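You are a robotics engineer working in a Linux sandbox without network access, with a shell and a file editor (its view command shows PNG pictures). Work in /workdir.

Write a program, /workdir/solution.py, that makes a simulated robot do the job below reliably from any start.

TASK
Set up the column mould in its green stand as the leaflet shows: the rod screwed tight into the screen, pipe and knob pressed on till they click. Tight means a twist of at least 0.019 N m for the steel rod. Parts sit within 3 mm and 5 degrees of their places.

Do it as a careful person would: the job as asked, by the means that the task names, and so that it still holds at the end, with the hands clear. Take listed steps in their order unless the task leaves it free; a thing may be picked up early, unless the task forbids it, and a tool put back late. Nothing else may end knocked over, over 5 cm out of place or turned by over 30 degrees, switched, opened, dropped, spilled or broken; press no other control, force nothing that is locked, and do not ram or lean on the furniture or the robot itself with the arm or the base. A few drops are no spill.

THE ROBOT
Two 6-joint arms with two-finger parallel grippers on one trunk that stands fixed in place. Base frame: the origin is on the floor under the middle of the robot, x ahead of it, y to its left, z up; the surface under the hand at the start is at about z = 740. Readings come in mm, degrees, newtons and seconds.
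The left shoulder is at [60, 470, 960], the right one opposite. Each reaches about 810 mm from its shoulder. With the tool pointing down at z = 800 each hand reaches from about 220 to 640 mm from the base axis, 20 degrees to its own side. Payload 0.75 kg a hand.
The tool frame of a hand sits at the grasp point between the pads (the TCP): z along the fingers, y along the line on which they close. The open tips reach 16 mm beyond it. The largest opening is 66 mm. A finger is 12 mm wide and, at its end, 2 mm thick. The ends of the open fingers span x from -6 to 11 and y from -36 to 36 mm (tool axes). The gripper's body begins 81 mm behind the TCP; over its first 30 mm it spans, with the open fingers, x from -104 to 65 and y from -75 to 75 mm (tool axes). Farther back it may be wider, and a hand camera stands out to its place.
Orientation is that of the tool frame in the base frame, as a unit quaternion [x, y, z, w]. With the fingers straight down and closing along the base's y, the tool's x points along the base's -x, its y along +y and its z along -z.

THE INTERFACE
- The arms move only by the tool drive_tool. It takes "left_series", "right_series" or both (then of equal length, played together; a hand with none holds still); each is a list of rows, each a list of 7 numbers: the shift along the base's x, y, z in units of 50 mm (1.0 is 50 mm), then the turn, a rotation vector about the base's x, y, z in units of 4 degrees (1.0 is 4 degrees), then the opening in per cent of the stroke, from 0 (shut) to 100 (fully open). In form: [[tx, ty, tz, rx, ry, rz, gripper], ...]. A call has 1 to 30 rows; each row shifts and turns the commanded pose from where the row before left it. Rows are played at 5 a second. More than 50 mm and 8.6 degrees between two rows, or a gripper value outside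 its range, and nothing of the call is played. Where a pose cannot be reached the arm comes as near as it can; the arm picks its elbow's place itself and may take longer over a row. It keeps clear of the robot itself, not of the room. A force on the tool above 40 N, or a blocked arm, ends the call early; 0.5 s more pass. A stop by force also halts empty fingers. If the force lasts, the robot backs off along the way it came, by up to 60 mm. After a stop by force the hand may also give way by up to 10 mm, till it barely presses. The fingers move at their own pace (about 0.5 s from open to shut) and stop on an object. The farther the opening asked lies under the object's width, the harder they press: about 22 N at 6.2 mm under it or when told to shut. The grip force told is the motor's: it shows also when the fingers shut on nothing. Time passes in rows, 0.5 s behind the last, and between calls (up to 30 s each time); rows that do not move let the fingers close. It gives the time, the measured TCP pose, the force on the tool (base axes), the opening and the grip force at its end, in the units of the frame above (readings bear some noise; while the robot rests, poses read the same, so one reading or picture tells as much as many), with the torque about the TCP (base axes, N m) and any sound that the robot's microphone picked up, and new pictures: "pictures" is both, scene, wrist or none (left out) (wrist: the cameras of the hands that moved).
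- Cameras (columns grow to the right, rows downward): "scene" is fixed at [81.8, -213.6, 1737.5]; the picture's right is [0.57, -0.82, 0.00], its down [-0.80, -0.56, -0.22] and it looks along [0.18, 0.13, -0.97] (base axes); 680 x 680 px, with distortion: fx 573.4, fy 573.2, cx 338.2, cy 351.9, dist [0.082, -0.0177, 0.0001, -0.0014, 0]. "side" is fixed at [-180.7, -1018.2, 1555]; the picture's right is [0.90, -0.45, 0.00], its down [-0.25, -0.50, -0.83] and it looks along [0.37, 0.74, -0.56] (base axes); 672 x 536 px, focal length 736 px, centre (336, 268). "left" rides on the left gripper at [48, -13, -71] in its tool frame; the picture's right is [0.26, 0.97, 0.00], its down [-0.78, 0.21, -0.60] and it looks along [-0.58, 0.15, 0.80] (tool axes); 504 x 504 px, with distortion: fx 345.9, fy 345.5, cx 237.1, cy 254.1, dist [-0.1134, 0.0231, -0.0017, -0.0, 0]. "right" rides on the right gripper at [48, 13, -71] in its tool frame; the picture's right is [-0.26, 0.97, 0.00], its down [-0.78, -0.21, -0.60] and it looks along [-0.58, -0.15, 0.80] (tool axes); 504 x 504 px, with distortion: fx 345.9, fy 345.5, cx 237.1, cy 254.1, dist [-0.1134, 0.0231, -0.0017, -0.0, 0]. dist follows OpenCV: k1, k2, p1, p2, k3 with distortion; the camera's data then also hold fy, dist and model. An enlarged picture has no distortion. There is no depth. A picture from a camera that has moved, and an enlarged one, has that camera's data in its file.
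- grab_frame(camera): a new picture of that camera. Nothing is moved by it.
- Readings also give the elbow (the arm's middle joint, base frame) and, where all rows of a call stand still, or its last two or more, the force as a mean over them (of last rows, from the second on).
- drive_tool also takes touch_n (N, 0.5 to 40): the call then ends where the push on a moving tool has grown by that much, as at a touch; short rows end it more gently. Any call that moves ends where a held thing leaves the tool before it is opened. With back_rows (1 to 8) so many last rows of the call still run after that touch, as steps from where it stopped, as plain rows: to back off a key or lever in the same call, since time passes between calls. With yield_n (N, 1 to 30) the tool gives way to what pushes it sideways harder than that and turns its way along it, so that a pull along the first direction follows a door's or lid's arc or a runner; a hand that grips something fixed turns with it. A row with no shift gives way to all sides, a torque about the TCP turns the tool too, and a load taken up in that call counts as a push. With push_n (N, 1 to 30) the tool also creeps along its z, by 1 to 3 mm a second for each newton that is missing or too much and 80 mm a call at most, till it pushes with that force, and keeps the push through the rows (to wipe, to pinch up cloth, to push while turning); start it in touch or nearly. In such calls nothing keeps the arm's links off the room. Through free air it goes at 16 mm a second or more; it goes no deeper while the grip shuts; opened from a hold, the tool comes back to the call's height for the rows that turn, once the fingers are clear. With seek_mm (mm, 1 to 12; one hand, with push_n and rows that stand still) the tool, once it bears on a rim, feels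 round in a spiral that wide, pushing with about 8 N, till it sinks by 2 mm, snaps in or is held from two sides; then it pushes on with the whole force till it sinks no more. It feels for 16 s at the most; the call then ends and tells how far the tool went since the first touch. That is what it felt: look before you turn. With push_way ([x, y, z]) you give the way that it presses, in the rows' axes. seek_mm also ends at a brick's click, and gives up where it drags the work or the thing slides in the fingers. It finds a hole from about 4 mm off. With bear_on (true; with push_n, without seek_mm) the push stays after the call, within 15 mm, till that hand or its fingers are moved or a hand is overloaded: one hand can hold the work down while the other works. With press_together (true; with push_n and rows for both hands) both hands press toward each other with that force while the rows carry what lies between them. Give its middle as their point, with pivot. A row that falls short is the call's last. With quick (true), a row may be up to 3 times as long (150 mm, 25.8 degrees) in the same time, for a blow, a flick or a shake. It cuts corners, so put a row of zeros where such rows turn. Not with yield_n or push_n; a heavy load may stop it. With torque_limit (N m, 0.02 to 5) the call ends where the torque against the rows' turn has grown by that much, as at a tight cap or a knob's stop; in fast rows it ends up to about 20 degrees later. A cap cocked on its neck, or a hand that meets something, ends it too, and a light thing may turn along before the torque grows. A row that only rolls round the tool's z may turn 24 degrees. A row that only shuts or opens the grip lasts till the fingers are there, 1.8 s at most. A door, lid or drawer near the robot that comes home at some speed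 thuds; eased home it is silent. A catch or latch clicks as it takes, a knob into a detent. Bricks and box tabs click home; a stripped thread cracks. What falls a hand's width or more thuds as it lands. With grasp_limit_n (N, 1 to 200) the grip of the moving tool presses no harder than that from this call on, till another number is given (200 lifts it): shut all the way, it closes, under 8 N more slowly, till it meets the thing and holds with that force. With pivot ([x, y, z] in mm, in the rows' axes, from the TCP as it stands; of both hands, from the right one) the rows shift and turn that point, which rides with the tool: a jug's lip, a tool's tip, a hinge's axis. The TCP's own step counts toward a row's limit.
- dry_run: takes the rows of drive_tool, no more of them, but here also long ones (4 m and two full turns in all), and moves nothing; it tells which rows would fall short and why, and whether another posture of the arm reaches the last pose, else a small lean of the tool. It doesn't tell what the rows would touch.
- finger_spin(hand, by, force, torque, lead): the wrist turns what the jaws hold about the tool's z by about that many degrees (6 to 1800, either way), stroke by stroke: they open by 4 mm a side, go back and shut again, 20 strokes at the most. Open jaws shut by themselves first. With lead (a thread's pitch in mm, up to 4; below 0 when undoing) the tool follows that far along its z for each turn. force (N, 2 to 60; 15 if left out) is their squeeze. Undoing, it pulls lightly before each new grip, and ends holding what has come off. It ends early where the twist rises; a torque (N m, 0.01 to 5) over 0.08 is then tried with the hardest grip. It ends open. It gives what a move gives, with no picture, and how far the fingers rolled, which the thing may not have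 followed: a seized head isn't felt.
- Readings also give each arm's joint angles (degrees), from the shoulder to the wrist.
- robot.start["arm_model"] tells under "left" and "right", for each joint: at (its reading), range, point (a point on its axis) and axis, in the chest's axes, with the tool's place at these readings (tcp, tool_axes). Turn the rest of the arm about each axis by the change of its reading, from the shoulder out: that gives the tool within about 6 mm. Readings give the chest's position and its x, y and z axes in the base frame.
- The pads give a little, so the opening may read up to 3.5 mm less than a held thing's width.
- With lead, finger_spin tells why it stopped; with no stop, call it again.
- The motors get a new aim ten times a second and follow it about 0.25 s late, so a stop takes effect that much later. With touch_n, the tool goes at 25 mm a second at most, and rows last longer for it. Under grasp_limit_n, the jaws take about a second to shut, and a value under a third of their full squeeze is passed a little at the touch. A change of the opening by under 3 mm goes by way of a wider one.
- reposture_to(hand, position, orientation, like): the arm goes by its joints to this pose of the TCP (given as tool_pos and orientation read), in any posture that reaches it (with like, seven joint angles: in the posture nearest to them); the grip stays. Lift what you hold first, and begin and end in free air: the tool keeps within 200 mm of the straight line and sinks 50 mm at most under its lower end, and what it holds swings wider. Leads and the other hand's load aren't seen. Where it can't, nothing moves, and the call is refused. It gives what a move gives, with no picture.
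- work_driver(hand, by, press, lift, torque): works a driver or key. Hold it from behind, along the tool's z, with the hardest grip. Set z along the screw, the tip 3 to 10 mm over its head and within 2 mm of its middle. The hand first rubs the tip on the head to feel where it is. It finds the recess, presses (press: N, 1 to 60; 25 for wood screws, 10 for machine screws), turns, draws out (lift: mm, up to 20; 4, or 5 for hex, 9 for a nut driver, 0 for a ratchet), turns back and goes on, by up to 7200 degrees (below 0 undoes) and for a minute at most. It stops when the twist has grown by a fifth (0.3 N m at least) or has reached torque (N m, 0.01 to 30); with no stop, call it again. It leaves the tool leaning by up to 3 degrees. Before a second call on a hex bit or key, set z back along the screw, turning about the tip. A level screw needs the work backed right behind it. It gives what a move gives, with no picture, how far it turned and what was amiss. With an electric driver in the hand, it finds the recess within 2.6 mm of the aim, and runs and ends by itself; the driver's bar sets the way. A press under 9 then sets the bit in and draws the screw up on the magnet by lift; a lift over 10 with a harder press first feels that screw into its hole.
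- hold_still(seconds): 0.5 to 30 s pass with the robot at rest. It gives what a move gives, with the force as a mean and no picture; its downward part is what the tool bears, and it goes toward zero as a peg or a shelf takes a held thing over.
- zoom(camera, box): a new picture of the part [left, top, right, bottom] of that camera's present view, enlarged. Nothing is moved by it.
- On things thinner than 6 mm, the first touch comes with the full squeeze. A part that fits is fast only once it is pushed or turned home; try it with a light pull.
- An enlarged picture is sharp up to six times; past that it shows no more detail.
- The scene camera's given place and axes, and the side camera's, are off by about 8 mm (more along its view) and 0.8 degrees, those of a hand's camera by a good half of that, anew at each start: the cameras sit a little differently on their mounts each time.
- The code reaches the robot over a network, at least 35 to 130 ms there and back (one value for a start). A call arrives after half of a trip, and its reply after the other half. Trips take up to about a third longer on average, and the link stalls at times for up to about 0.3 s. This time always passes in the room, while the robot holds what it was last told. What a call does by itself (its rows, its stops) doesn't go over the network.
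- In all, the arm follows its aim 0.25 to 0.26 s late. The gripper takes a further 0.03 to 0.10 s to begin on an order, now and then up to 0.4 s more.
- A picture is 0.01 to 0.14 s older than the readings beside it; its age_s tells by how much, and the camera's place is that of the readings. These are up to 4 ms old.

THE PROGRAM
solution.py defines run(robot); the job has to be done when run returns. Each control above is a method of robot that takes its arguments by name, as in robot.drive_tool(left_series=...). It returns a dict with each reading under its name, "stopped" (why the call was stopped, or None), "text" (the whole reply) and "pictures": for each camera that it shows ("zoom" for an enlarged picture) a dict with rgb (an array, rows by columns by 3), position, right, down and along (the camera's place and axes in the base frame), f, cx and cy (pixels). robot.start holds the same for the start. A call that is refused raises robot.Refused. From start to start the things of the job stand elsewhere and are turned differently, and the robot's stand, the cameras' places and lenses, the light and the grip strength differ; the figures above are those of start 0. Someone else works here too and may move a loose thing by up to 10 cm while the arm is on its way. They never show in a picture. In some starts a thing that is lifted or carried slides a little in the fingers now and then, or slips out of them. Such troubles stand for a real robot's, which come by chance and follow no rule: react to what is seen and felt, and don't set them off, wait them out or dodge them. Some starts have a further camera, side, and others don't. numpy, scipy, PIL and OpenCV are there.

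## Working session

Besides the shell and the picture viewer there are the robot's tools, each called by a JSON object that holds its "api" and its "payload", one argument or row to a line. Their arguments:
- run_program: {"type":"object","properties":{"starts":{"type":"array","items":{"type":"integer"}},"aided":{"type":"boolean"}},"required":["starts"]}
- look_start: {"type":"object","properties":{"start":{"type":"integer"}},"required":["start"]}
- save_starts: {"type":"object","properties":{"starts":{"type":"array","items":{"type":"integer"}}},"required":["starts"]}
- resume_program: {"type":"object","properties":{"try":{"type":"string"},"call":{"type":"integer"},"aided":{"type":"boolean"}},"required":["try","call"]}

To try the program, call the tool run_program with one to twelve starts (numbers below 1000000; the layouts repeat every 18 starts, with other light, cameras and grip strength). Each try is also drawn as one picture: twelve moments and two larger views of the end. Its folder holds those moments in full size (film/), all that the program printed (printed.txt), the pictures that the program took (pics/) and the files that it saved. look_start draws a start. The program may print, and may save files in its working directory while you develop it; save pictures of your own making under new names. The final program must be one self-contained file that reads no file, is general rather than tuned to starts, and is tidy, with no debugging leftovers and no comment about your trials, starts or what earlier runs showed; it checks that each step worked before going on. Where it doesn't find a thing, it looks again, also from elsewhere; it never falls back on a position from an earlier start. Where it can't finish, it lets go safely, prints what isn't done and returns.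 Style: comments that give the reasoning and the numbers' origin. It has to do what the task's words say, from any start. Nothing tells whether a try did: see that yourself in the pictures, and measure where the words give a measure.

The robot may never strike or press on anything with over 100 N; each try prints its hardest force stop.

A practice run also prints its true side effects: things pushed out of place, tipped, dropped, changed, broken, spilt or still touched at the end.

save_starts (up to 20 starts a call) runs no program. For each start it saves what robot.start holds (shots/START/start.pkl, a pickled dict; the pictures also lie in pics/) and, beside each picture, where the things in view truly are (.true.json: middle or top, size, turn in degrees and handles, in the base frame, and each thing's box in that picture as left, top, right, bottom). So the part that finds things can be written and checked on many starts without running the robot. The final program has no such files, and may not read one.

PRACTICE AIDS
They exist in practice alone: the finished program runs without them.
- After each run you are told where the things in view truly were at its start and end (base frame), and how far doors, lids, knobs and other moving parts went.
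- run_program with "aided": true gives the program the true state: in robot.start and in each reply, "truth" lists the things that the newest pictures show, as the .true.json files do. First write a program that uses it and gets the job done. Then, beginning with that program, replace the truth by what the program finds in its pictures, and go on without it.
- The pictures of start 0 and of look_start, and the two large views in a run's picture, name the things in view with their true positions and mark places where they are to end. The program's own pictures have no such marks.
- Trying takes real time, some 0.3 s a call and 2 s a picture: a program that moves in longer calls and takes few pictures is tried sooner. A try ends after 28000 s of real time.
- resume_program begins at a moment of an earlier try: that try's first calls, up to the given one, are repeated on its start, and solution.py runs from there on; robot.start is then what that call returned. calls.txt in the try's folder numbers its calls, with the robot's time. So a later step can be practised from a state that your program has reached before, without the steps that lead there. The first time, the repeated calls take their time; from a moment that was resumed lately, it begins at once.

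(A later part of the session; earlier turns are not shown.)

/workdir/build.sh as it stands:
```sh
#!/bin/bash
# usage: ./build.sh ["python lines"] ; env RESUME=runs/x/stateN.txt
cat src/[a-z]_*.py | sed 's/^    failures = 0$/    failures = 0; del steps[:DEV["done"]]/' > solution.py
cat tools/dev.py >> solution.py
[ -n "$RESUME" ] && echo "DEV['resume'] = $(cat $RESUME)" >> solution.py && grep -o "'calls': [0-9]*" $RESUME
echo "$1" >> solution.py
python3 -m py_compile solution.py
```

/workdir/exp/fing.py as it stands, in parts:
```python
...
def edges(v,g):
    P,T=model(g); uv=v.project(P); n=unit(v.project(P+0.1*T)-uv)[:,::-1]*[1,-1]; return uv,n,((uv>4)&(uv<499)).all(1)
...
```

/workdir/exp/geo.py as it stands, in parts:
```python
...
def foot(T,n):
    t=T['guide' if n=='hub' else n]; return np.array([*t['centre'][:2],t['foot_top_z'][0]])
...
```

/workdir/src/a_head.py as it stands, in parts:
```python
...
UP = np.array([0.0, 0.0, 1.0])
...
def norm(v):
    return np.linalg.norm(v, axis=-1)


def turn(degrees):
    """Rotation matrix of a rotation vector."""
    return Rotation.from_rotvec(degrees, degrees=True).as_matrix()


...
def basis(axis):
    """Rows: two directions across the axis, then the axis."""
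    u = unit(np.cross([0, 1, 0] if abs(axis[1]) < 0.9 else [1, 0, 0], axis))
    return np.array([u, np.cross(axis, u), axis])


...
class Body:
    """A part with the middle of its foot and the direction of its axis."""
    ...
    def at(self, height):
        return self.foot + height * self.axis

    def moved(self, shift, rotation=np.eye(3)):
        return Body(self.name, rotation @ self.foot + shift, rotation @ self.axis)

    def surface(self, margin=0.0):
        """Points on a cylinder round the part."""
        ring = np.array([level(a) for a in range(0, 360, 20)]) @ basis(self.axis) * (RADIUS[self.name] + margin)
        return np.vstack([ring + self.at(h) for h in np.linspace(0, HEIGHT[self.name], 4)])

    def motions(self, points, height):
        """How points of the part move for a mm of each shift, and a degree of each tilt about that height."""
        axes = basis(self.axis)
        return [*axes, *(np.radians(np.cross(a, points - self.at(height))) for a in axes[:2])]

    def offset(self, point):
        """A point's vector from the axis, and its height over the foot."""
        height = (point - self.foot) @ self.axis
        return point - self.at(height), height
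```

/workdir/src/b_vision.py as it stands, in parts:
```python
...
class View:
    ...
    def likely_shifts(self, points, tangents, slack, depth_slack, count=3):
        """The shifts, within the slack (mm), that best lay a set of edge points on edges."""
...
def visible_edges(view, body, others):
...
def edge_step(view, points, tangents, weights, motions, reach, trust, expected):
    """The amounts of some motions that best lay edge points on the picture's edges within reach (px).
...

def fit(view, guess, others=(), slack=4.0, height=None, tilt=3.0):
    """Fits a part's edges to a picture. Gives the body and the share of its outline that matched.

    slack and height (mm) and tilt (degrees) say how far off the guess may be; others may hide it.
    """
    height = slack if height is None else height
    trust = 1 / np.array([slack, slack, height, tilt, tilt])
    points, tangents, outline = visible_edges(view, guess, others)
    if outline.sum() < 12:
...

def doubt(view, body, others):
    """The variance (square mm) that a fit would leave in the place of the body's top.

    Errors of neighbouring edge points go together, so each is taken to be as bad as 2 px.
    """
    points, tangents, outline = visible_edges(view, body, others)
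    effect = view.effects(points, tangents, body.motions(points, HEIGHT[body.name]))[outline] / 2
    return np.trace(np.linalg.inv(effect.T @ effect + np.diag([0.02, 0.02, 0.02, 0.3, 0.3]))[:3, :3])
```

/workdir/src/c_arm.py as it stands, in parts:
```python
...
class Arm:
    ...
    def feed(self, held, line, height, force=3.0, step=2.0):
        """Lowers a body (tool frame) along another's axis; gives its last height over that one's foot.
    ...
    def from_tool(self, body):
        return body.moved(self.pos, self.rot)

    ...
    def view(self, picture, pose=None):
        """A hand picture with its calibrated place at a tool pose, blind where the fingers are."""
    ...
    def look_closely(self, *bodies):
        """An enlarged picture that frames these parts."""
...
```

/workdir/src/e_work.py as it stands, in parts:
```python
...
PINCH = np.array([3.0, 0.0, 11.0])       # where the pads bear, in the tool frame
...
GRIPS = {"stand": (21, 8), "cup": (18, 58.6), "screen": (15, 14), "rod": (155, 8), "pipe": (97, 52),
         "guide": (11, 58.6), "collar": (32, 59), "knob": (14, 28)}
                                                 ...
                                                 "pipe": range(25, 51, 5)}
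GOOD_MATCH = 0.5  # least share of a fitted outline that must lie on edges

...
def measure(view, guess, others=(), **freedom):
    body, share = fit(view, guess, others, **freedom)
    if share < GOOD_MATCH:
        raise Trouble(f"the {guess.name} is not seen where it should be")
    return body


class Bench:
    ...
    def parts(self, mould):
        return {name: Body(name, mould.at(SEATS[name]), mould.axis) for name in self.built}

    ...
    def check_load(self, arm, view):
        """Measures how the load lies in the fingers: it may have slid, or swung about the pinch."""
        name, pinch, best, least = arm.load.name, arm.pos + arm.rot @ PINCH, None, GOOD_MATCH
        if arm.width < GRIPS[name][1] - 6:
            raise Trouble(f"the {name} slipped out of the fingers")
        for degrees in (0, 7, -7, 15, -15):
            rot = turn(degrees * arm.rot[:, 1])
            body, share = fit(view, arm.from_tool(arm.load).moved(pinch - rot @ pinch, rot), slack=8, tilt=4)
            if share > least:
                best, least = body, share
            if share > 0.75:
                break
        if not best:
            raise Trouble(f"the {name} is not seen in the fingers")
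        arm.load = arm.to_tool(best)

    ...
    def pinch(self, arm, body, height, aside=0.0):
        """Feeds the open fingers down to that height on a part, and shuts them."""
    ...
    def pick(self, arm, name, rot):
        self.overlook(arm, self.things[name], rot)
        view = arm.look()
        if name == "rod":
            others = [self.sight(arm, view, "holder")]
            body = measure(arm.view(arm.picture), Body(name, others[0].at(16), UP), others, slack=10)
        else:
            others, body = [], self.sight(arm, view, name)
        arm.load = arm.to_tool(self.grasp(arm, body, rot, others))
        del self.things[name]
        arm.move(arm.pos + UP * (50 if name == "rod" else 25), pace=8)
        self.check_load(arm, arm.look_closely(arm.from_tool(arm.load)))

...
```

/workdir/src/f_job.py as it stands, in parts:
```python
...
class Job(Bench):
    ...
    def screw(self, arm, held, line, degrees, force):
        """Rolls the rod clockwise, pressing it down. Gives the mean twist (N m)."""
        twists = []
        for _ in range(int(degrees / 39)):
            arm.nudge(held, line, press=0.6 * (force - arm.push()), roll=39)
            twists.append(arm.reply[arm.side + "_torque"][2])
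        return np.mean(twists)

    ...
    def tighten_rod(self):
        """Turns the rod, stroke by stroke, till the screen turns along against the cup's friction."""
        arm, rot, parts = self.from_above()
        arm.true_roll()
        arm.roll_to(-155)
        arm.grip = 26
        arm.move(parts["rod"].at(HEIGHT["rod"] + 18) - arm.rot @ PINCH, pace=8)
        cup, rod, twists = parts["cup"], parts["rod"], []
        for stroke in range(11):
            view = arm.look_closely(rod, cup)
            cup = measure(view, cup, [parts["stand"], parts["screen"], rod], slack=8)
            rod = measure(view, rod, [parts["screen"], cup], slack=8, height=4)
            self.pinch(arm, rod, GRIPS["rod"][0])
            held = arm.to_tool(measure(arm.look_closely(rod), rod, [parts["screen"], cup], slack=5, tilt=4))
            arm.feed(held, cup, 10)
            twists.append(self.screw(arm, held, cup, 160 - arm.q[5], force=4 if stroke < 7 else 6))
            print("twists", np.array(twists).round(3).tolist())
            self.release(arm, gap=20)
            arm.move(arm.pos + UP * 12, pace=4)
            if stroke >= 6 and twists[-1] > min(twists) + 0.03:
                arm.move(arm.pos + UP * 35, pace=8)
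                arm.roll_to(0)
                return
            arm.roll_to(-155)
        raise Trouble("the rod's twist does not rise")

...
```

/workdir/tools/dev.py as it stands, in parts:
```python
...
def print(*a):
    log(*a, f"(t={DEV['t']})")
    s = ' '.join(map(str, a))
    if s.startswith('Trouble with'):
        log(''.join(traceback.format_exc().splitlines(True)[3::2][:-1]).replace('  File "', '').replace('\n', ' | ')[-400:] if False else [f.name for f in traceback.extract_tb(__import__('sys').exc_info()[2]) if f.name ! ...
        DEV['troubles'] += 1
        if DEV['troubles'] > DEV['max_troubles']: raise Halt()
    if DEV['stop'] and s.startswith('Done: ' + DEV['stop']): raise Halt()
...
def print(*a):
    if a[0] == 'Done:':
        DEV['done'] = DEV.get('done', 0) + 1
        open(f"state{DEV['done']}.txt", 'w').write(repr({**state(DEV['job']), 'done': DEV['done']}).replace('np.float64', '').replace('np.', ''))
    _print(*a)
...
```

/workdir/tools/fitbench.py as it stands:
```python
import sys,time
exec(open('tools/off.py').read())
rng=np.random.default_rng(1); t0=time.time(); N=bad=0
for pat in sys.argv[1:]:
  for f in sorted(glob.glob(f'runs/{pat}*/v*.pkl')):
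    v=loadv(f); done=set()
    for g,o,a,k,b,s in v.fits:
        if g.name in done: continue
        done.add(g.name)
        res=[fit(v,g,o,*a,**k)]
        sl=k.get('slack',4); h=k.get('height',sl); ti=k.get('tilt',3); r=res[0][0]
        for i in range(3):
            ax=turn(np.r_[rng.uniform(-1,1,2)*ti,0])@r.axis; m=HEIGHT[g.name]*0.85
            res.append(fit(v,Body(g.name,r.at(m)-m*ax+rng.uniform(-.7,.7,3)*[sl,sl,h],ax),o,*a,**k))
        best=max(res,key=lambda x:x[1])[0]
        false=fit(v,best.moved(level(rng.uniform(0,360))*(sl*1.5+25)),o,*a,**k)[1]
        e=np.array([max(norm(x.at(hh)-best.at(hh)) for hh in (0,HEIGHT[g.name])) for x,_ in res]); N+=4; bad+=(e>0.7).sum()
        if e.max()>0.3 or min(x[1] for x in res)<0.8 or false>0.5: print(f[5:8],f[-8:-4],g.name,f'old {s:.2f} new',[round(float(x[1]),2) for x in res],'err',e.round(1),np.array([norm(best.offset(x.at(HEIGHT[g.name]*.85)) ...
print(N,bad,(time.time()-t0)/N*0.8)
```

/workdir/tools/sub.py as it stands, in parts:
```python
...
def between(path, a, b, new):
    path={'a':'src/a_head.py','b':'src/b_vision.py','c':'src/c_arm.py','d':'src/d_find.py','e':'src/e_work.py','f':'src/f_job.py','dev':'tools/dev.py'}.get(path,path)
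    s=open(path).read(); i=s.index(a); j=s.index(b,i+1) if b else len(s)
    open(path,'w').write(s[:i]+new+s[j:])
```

```bash
cd /workdir && python3 - <<'E'
from tools.sub import *
between('b','def fit(','def doubt(','''def first_guesses(view, guess, others, pivot, slack, height, tilt):
    """Yields the guess, upright and then tilted each way, shifted to where it meets most edges."""
    u, v, _ = basis(guess.axis)
    for way in (0 * u, u, -u, v, -v) if tilt > 1 else (0 * u,):
        body = guess.turned(tilt * way, guess.at(pivot))
        points, tangents, outline = visible_edges(view, body, others)
        some = np.flatnonzero(outline)[::max(1, outline.sum() // 70)]
        if len(some):
            yield from map(body.moved, view.likely_shifts(points[some], tangents[some], slack, height))


def fit(view, guess, others=(), slack=4.0, height=None, tilt=3.0):
    """Fits a part's edges to a picture. Gives the body and the share of its outline that matched.

    slack and height (mm) and tilt (degrees) say how far off the guess may be; others may hide it.
    """
    height = slack if height is None else height
    trust = 1 / np.array([slack, slack, height, tilt, tilt])
    points, _, outline = visible_edges(view, guess, others)
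    least = max(12, outline.sum() / 2)  # a pose that hides most of the outline would match too easily
    if outline.sum() < least:
        return guess, 0.0
    pivot = guess.offset(points[outline].mean(0))[1]
    best, best_score, best_share = guess, 0, 0.0
    for count, body in enumerate(first_guesses(view, guess, others, pivot, slack, height, tilt), 1):
        for reach in (14, 8, 4, 2):
            points, tangents, outline = visible_edges(view, body, others)
            if outline.sum() < least:
                break
            axes, middle, weights = basis(body.axis), body.at(pivot), np.where(outline, 1.0, 0.2)
            back = np.r_[axes @ (guess.at(pivot) - middle), axes[:2] @ np.degrees(np.cross(body.axis, guess.axis))]
            step, match = edge_step(view, points, tangents, weights, body.motions(points, pivot), reach, trust, back)
            body = body.turned(step[3:] @ axes[:2], middle).moved(step[:3] @ axes)
        else:
            score = np.average(match, weights=weights) - 0.01 * norm(back * trust) ** 2
            if score > best_score:
                best, best_score, best_share = body, score, np.mean(match[outline] > 0.15)
        if count % 3 == 0 and best_share > 0.95 - 0.015 * count:
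            break
    return best, best_share


''')
sub('a','''    def surface(self''','''    def turned(self, degrees, point):
        rotation = turn(degrees)
        return self.moved(point - rotation @ point, rotation)

    def surface(self''')
sub('e','''        for degrees in (0, 7, -7, 15, -15):
            rot = turn(degrees * arm.rot[:, 1])
            body, share = fit(view, arm.from_tool(arm.load).moved(pinch - rot @ pinch, rot), slack=8, tilt=4)
''','''        for degrees in (0, 12, -12):
            body, share = fit(view, arm.from_tool(arm.load).turned(degrees * arm.rot[:, 1], pinch), slack=6)
''')
sub('e','GOOD_MATCH = 0.5','GOOD_MATCH = 0.62')
E
python3 tools/fitbench.py 024 013 028 029 | grep -v " screen"
```

```text
024 0014 rod old 0.97 new [0.95, 0.93, 0.91, 0.91] err [0.  2.8 2.7 2. ] [0.  0.2 0.1 0. ] false 0.43
024 0014 cup old 0.74 new [0.87, 0.87, 0.88, 0.88] err [0.3 0.4 0.3 0. ] [0.  0.2 0.1 0. ] false 0.28
024 0019 rod old 0.98 new [0.98, 0.95, 0.94, 0.98] err [0.1 5.1 1.  0. ] [0.1 0.4 0.4 0. ] false 0.09
024 0045 cup old 0.81 new [0.92, 0.94, 0.95, 0.92] err [0.1 0.5 0.  0.3] [0. 0. 0. 0.] false 0.33
024 0075 rod old 0.95 new [0.97, 0.97, 0.97, 0.91] err [0.  0.  0.1 3.2] [0.  0.  0.1 0. ] false 0.63
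024 0075 cup old 0.76 new [0.9, 0.9, 0.91, 0.88] err [4.2 4.2 0.  4.3] [1.9 1.9 0.  1.9] false 0.41
024 0080 rod old 0.52 new [0.94, 0.76, 0.73, 0.96] err [2.5 9.2 9.  0. ] [0.4 8.5 8.1 0. ] false 0.77
024 0105 rod old 1.00 new [0.98, 0.99, 0.99, 0.99] err [1.  0.8 0.  0.8] [0. 0. 0. 0.] false 0.17
024 0110 rod old 0.45 new [0.95, 0.93, 0.94, 0.93] err [0.  2.3 0.3 2.4] [0.  0.  0.2 0.9] false 0.20
013 0006 rod old 0.82 new [0.82, 0.88, 0.82, 0.68] err [12.9  0.  10.4 16.7] [3.1 0.  4.  2.8] false 0.38
013 0008 rod old 0.86 new [0.89, 0.89, 0.9, 0.9] err [0.2 1.3 0.  1.2] [0.1 0.6 0.  0.5] false 0.02
013 0017 rod old 0.93 new [0.93, 0.93, 0.93, 0.94] err [2.3 0.2 2.2 0. ] [0.2 0.1 0.3 0. ] false 0.28
013 0018 rod old 0.95 new [0.87, 0.89, 0.4, 0.74] err [1.7 0.  8.5 3.6] [0.3 0.  7.9 1.5] false 0.00
013 0020 rod old 0.91 new [0.93, 0.94, 0.93, 0.94] err [0.9 0.  0.1 0.1] [0.5 0.  0.1 0. ] false 0.25
013 0022 rod old 0.72 new [0.94, 0.94, 0.94, 0.94] err [1.2 0.6 0.1 0. ] [0.9 0.5 0.1 0. ] false 0.94
013 0023 rod old 0.52 new [0.44, 0.58, 0.36, 0.41] err [5.7 0.  7.4 9.7] [3.6 0.  2.3 5.1] false 0.02
116 38 0.3692200775804191
```

```bash
cd /workdir && python3 - <<'E'
from tools.sub import *
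between('f','        cup, rod, twists = parts','            print("twists"','''        rod, jaws, twists = parts["rod"], Body("rod", PINCH, -UP), []
        for stroke in range(11):
            rod = measure(arm.look_closely(rod), rod, [parts["screen"]], slack=7, height=2, tilt=1.5)
            self.pinch(arm, rod, GRIPS["rod"][0])
            rod = Body("rod", np.r_[arm.from_tool(jaws).foot[:2], parts["rod"].foot[2]], UP)
            arm.feed(jaws, rod, GRIPS["rod"][0] - 12)
            twists.append(self.screw(arm, jaws, rod, 160 - arm.q[5], force=4 if stroke < 7 else 6))
''')
sub('e','others[0].at(16), UP), others, slack=10)','others[0].at(16), UP), others, slack=8, height=5)')
E
./build.sh "DEV['max_troubles']=2"
```

```text
(no output)
```

{"api": "run_program", "payload": {
  "starts": [6,16,1],
  "aided": true
}}

```text
start 6: the program ran to its end; ended at 322 s after 245 calls; force stops 0; side effects: none; picture: runs/035_start6/film.png
truly, at the start (base frame, mm): iron stand middle [594.0, -55.0, 752.0], turned -89.0 degrees; end cup middle [405.0, -169.0, 753.0], turned -85.0 degrees; flower screen middle [361.0, -268.0, 751.0], turned 102.0 degrees; rod guide middle [411.0, -350.0, 750.0], turned 75.0 degrees; pouring collar middle [458.0, 69.0, 760.0], turned 126.0 degrees; steel rod middle [562.0, -225.0, 843.0], turned -116.0 degrees; mould pipe middle [527.0, 183.0, 795.0], turned -100.0 degrees; pull knob middle [596.0, -375.0, 751.0], turned -19.0 degrees; rod holder middle [562.0, -225.0, 764.0], turned -116.0 degrees
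truly, at the end (base frame, mm): iron stand middle [425.0, -47.0, 752.0], turned -88.0 degrees; end cup middle [425.0, -46.0, 767.0], turned -91.0 degrees; flower screen middle [427.0, -44.0, 769.0], turned 161.0 degrees; rod guide middle [411.0, -350.0, 750.0], turned 75.0 degrees; pouring collar middle [400.0, 259.0, 760.0], turned 70.0 degrees; steel rod middle [562.0, -225.0, 843.0], turned -116.0 degrees; mould pipe middle [527.0, 183.0, 795.0], turned -100.0 degrees; pull knob middle [596.0, -375.0, 751.0], turned -19.0 degrees; rod holder middle [562.0, -225.0, 764.0], turned -116.0 degrees; column mould leaflet middle [778.0, -38.0, 873.0], turned -91.0 degrees
done 3 troubles 3 calls 245 t 322.2 cpu 49

start 16: the program ran to its end; ended at 898 s after 690 calls; force stops 0; side effects: none; picture: runs/035_start16/film.png
truly, at the start (base frame, mm): iron stand middle [359.0, -23.0, 752.0], turned -81.0 degrees; end cup middle [270.0, 114.0, 753.0], turned 130.0 degrees; flower screen middle [391.0, 122.0, 751.0], turned -98.0 degrees; rod guide middle [395.0, -340.0, 750.0], turned 106.0 degrees; pouring collar middle [352.0, 241.0, 760.0], turned 177.0 degrees; steel rod middle [410.0, -169.0, 843.0], turned -85.0 degrees; mould pipe middle [471.0, 111.0, 795.0], turned -31.0 degrees; pull knob middle [484.0, -38.0, 751.0], turned -9.0 degrees; rod holder middle [410.0, -169.0, 764.0], turned -85.0 degrees; column mould leaflet middle [699.0, -103.0, 873.0], turned -94.0 degrees
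truly, at the end (base frame, mm): iron stand middle [281.0, -48.0, 752.0], turned -74.0 degrees; end cup middle [281.0, -47.0, 767.0], turned 128.0 degrees; flower screen middle [280.0, -48.0, 769.0], turned 131.0 degrees; rod guide middle [395.0, -340.0, 750.0], turned 106.0 degrees; pouring collar middle [352.0, 241.0, 760.0], turned 177.0 degrees; steel rod middle [280.0, -48.0, 863.0], turned -76.0 degrees; mould pipe middle [281.0, -47.0, 814.0], turned -49.0 degrees; pull knob middle [484.0, -38.0, 751.0], turned -9.0 degrees; rod holder middle [410.0, -169.0, 764.0], turned -85.0 degrees; column mould leaflet middle [699.0, -103.0, 873.0], turned -94.0 degrees
done 7 troubles 3 calls 690 t 898.3 cpu 100

start 1: the program ran to its end; ended at 411 s after 327 calls; force stops 0; side effects: col rod is still touched; picture: runs/035_start1/film.png
truly, at the start (base frame, mm): iron stand middle [478.0, -4.0, 752.0], turned 169.0 degrees; end cup middle [258.0, 116.0, 753.0], turned -80.0 degrees; flower screen middle [454.0, 143.0, 751.0], turned 154.0 degrees; rod guide middle [282.0, -155.0, 750.0], turned 98.0 degrees; pouring collar middle [324.0, -20.0, 760.0], turned 128.0 degrees; steel rod middle [402.0, -166.0, 843.0], turned -64.0 degrees; mould pipe middle [519.0, 241.0, 795.0], turned -150.0 degrees; pull knob middle [303.0, -290.0, 751.0], turned -174.0 degrees; rod holder middle [402.0, -166.0, 764.0], turned -64.0 degrees
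truly, at the end (base frame, mm): iron stand middle [331.0, -16.0, 752.0], turned 166.0 degrees; end cup middle [331.0, -16.0, 767.0], turned -67.0 degrees; flower screen middle [331.0, -19.0, 769.0], turned 76.0 degrees; rod guide middle [282.0, -155.0, 750.0], turned 98.0 degrees; pouring collar middle [446.0, -363.0, 760.0], turned 85.0 degrees; steel rod middle [404.0, -166.0, 870.0], turned -64.0 degrees; mould pipe middle [519.0, 241.0, 795.0], turned -150.0 degrees; pull knob middle [303.0, -290.0, 751.0], turned -174.0 degrees; rod holder middle [401.0, -167.0, 764.0], turned -64.0 degrees; column mould leaflet middle [692.0, -76.0, 873.0], turned -87.0 degrees
done 4 troubles 3 calls 327 t 410.9 cpu 67
```

```bash
cd /workdir; for d in runs/035*; do echo $d; grep -E "Done|Trouble|!!|inspect|lift test|CLICK|Error|^\[[0-9]+\] \['" $d/out.txt | cut -c1-170; done
```

```text
runs/035_start1
[22] Done: finding the stand (t=36.4)
[84] Done: bringing the stand within reach (t=123.2)
[142] inspect cup [ 0.2 -0.4  0. ] 0.7239854436227198 0.7231175638489414 (t=190.8)
[142] Done: the cup in the stand (t=190.8)
[192] Trouble with the screen in the cup: the screen is not seen in the fingers (t=246.9)
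[192] ['run', '<lambda>', 'seat', 'lay_in', 'tries', 'check_load']
[278] inspect screen [ 0.3 -3.5  0. ] -0.5928238571362989 0.12255678571786775 (t=351.5)
[278] Done: the screen in the cup (t=351.5)
[307] Trouble with the rod in the screen: the mould to screen is not seen where it should be (t=389.4)
[307] ['run', 'start_rod', 'tries', 'aim', 'measure']
[327] Trouble with the rod in the screen: the rod could not be put down (t=410.9)
[327] ['run', 'recover', 'put_down']
runs/035_start16
[20] Done: finding the stand (t=31.1)
[28] Trouble with bringing the stand within reach: the stand is not seen where it should be (t=46.9)
[28] ['run', 'draw_stand', 'grasp', 'measure']
[60] Done: bringing the stand within reach (t=95.5)
[115] inspect cup [-0.5  1.5  0. ] 1.9267942800794255 1.0230792744549493 (t=164.4)
[115] Done: the cup in the stand (t=164.4)
[164] Trouble with the screen in the cup: the screen is not seen in the fingers (t=222.4)
[164] ['run', '<lambda>', 'seat', 'lay_in', 'tries', 'check_load']
[241] inspect screen [-0.2 -2.   0. ] -0.07446477594853462 1.0732908808484316 (t=315.4)
[241] Done: the screen in the cup (t=315.4)
[302] lift test (array([ 0.7, -1.6,  0. ]), np.float64(2.9715303161366067)) (array([ 2. , -5.2,  0.1]), np.float64(12.874572571928587)) (t=383.6)
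[329] lift test (array([-0.6, -0.9,  0. ]), np.float64(13.61373380649986)) (array([-0.6, -0.9,  0. ]), np.float64(14.115449458544953)) (t=411.8)
[353] Done: the rod in the screen (t=435.3)
[553] Done: the rod screwed tight (t=738.2)
[636] inspect pipe [ 0.6 -1.8  0. ] 3.1621114629973306 4.414793025631504 (t=824.9)
[636] Done: the pipe in the cup (t=824.9)
[690] Trouble with the pipe pressed home: the pipe is not seen where it should be (t=898.3)
[690] ['run', 'press_pipe', 'measure']
runs/035_start6
[20] Done: finding the stand (t=33.1)
[36] Trouble with bringing the stand within reach: the fingers missed the collar (t=57.1)
[36] ['run', 'draw_stand', 'pick', 'grasp', 'pinch']
[112] Done: bringing the stand within reach (t=161.4)
[166] inspect cup [-0.1  0.3  0. ] 0.7816785522901366 0.758541607937859 (t=222.3)
[166] Done: the cup in the stand (t=222.3)
[220] inspect screen [4.2 3.9 0. ] 0.9028672560117386 0.49834135510556277 (t=283.8)
[220] Trouble with the screen in the cup: the screen does not sit in its place (t=283.8)
[220] ['run', '<lambda>', 'seat', 'inspect']
[245] Trouble with the screen in the cup: the screen is not seen near its place (t=322.2)
[245] ['run', '<lambda>', 'seat', 'lay_in', 'fetch', 'pick', 'sight']
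```

```bash
cd /workdir && for d in runs/035* runs/034*; do echo $d; ls -l --time-style=full-iso $d | awk '{print $7,$9}' | sort | sed -n '2,3p;$p'; ls -l --time-style=full-iso $d/pics | awk '{print $7,$9}' | sort | sed -n '2p;$p'; ls $d/pics/*.png | wc -l; done; head -5 runs/035_start16/calls.txt | cut -c1-200; nproc; uptime
```

```text
runs/035_start1
00:00:00.000000000 calls.txt
00:00:00.000000000 film.png
21:00:12.069103390 film
00:00:00.000000000 000_left.json
00:00:00.000000000 351_right.png
59
runs/035_start16
00:00:00.000000000 calls.txt
00:00:00.000000000 film.png
21:26:34.165152307 film
00:00:00.000000000 000_left.json
00:00:00.000000000 742_zoom.png
94
runs/035_start6
00:00:00.000000000 calls.txt
00:00:00.000000000 film.png
20:53:47.802093367 film
00:00:00.000000000 000_left.json
00:00:00.000000000 278_right.png
51
runs/034_start6
00:00:00.000000000 calls.txt
00:00:00.000000000 film.png
20:25:46.714041389 film
00:00:00.000000000 000_left.json
00:00:00.000000000 099_right.png
17
1 1.9 s drive_tool
2 3.9 s drive_tool
3 5.0 s drive_tool
4 6.5 s drive_tool
5 8.5 s drive_tool
2
 21:27:59 up  6:03,  0 users,  load average: 0.01, 0.02, 0.00
```

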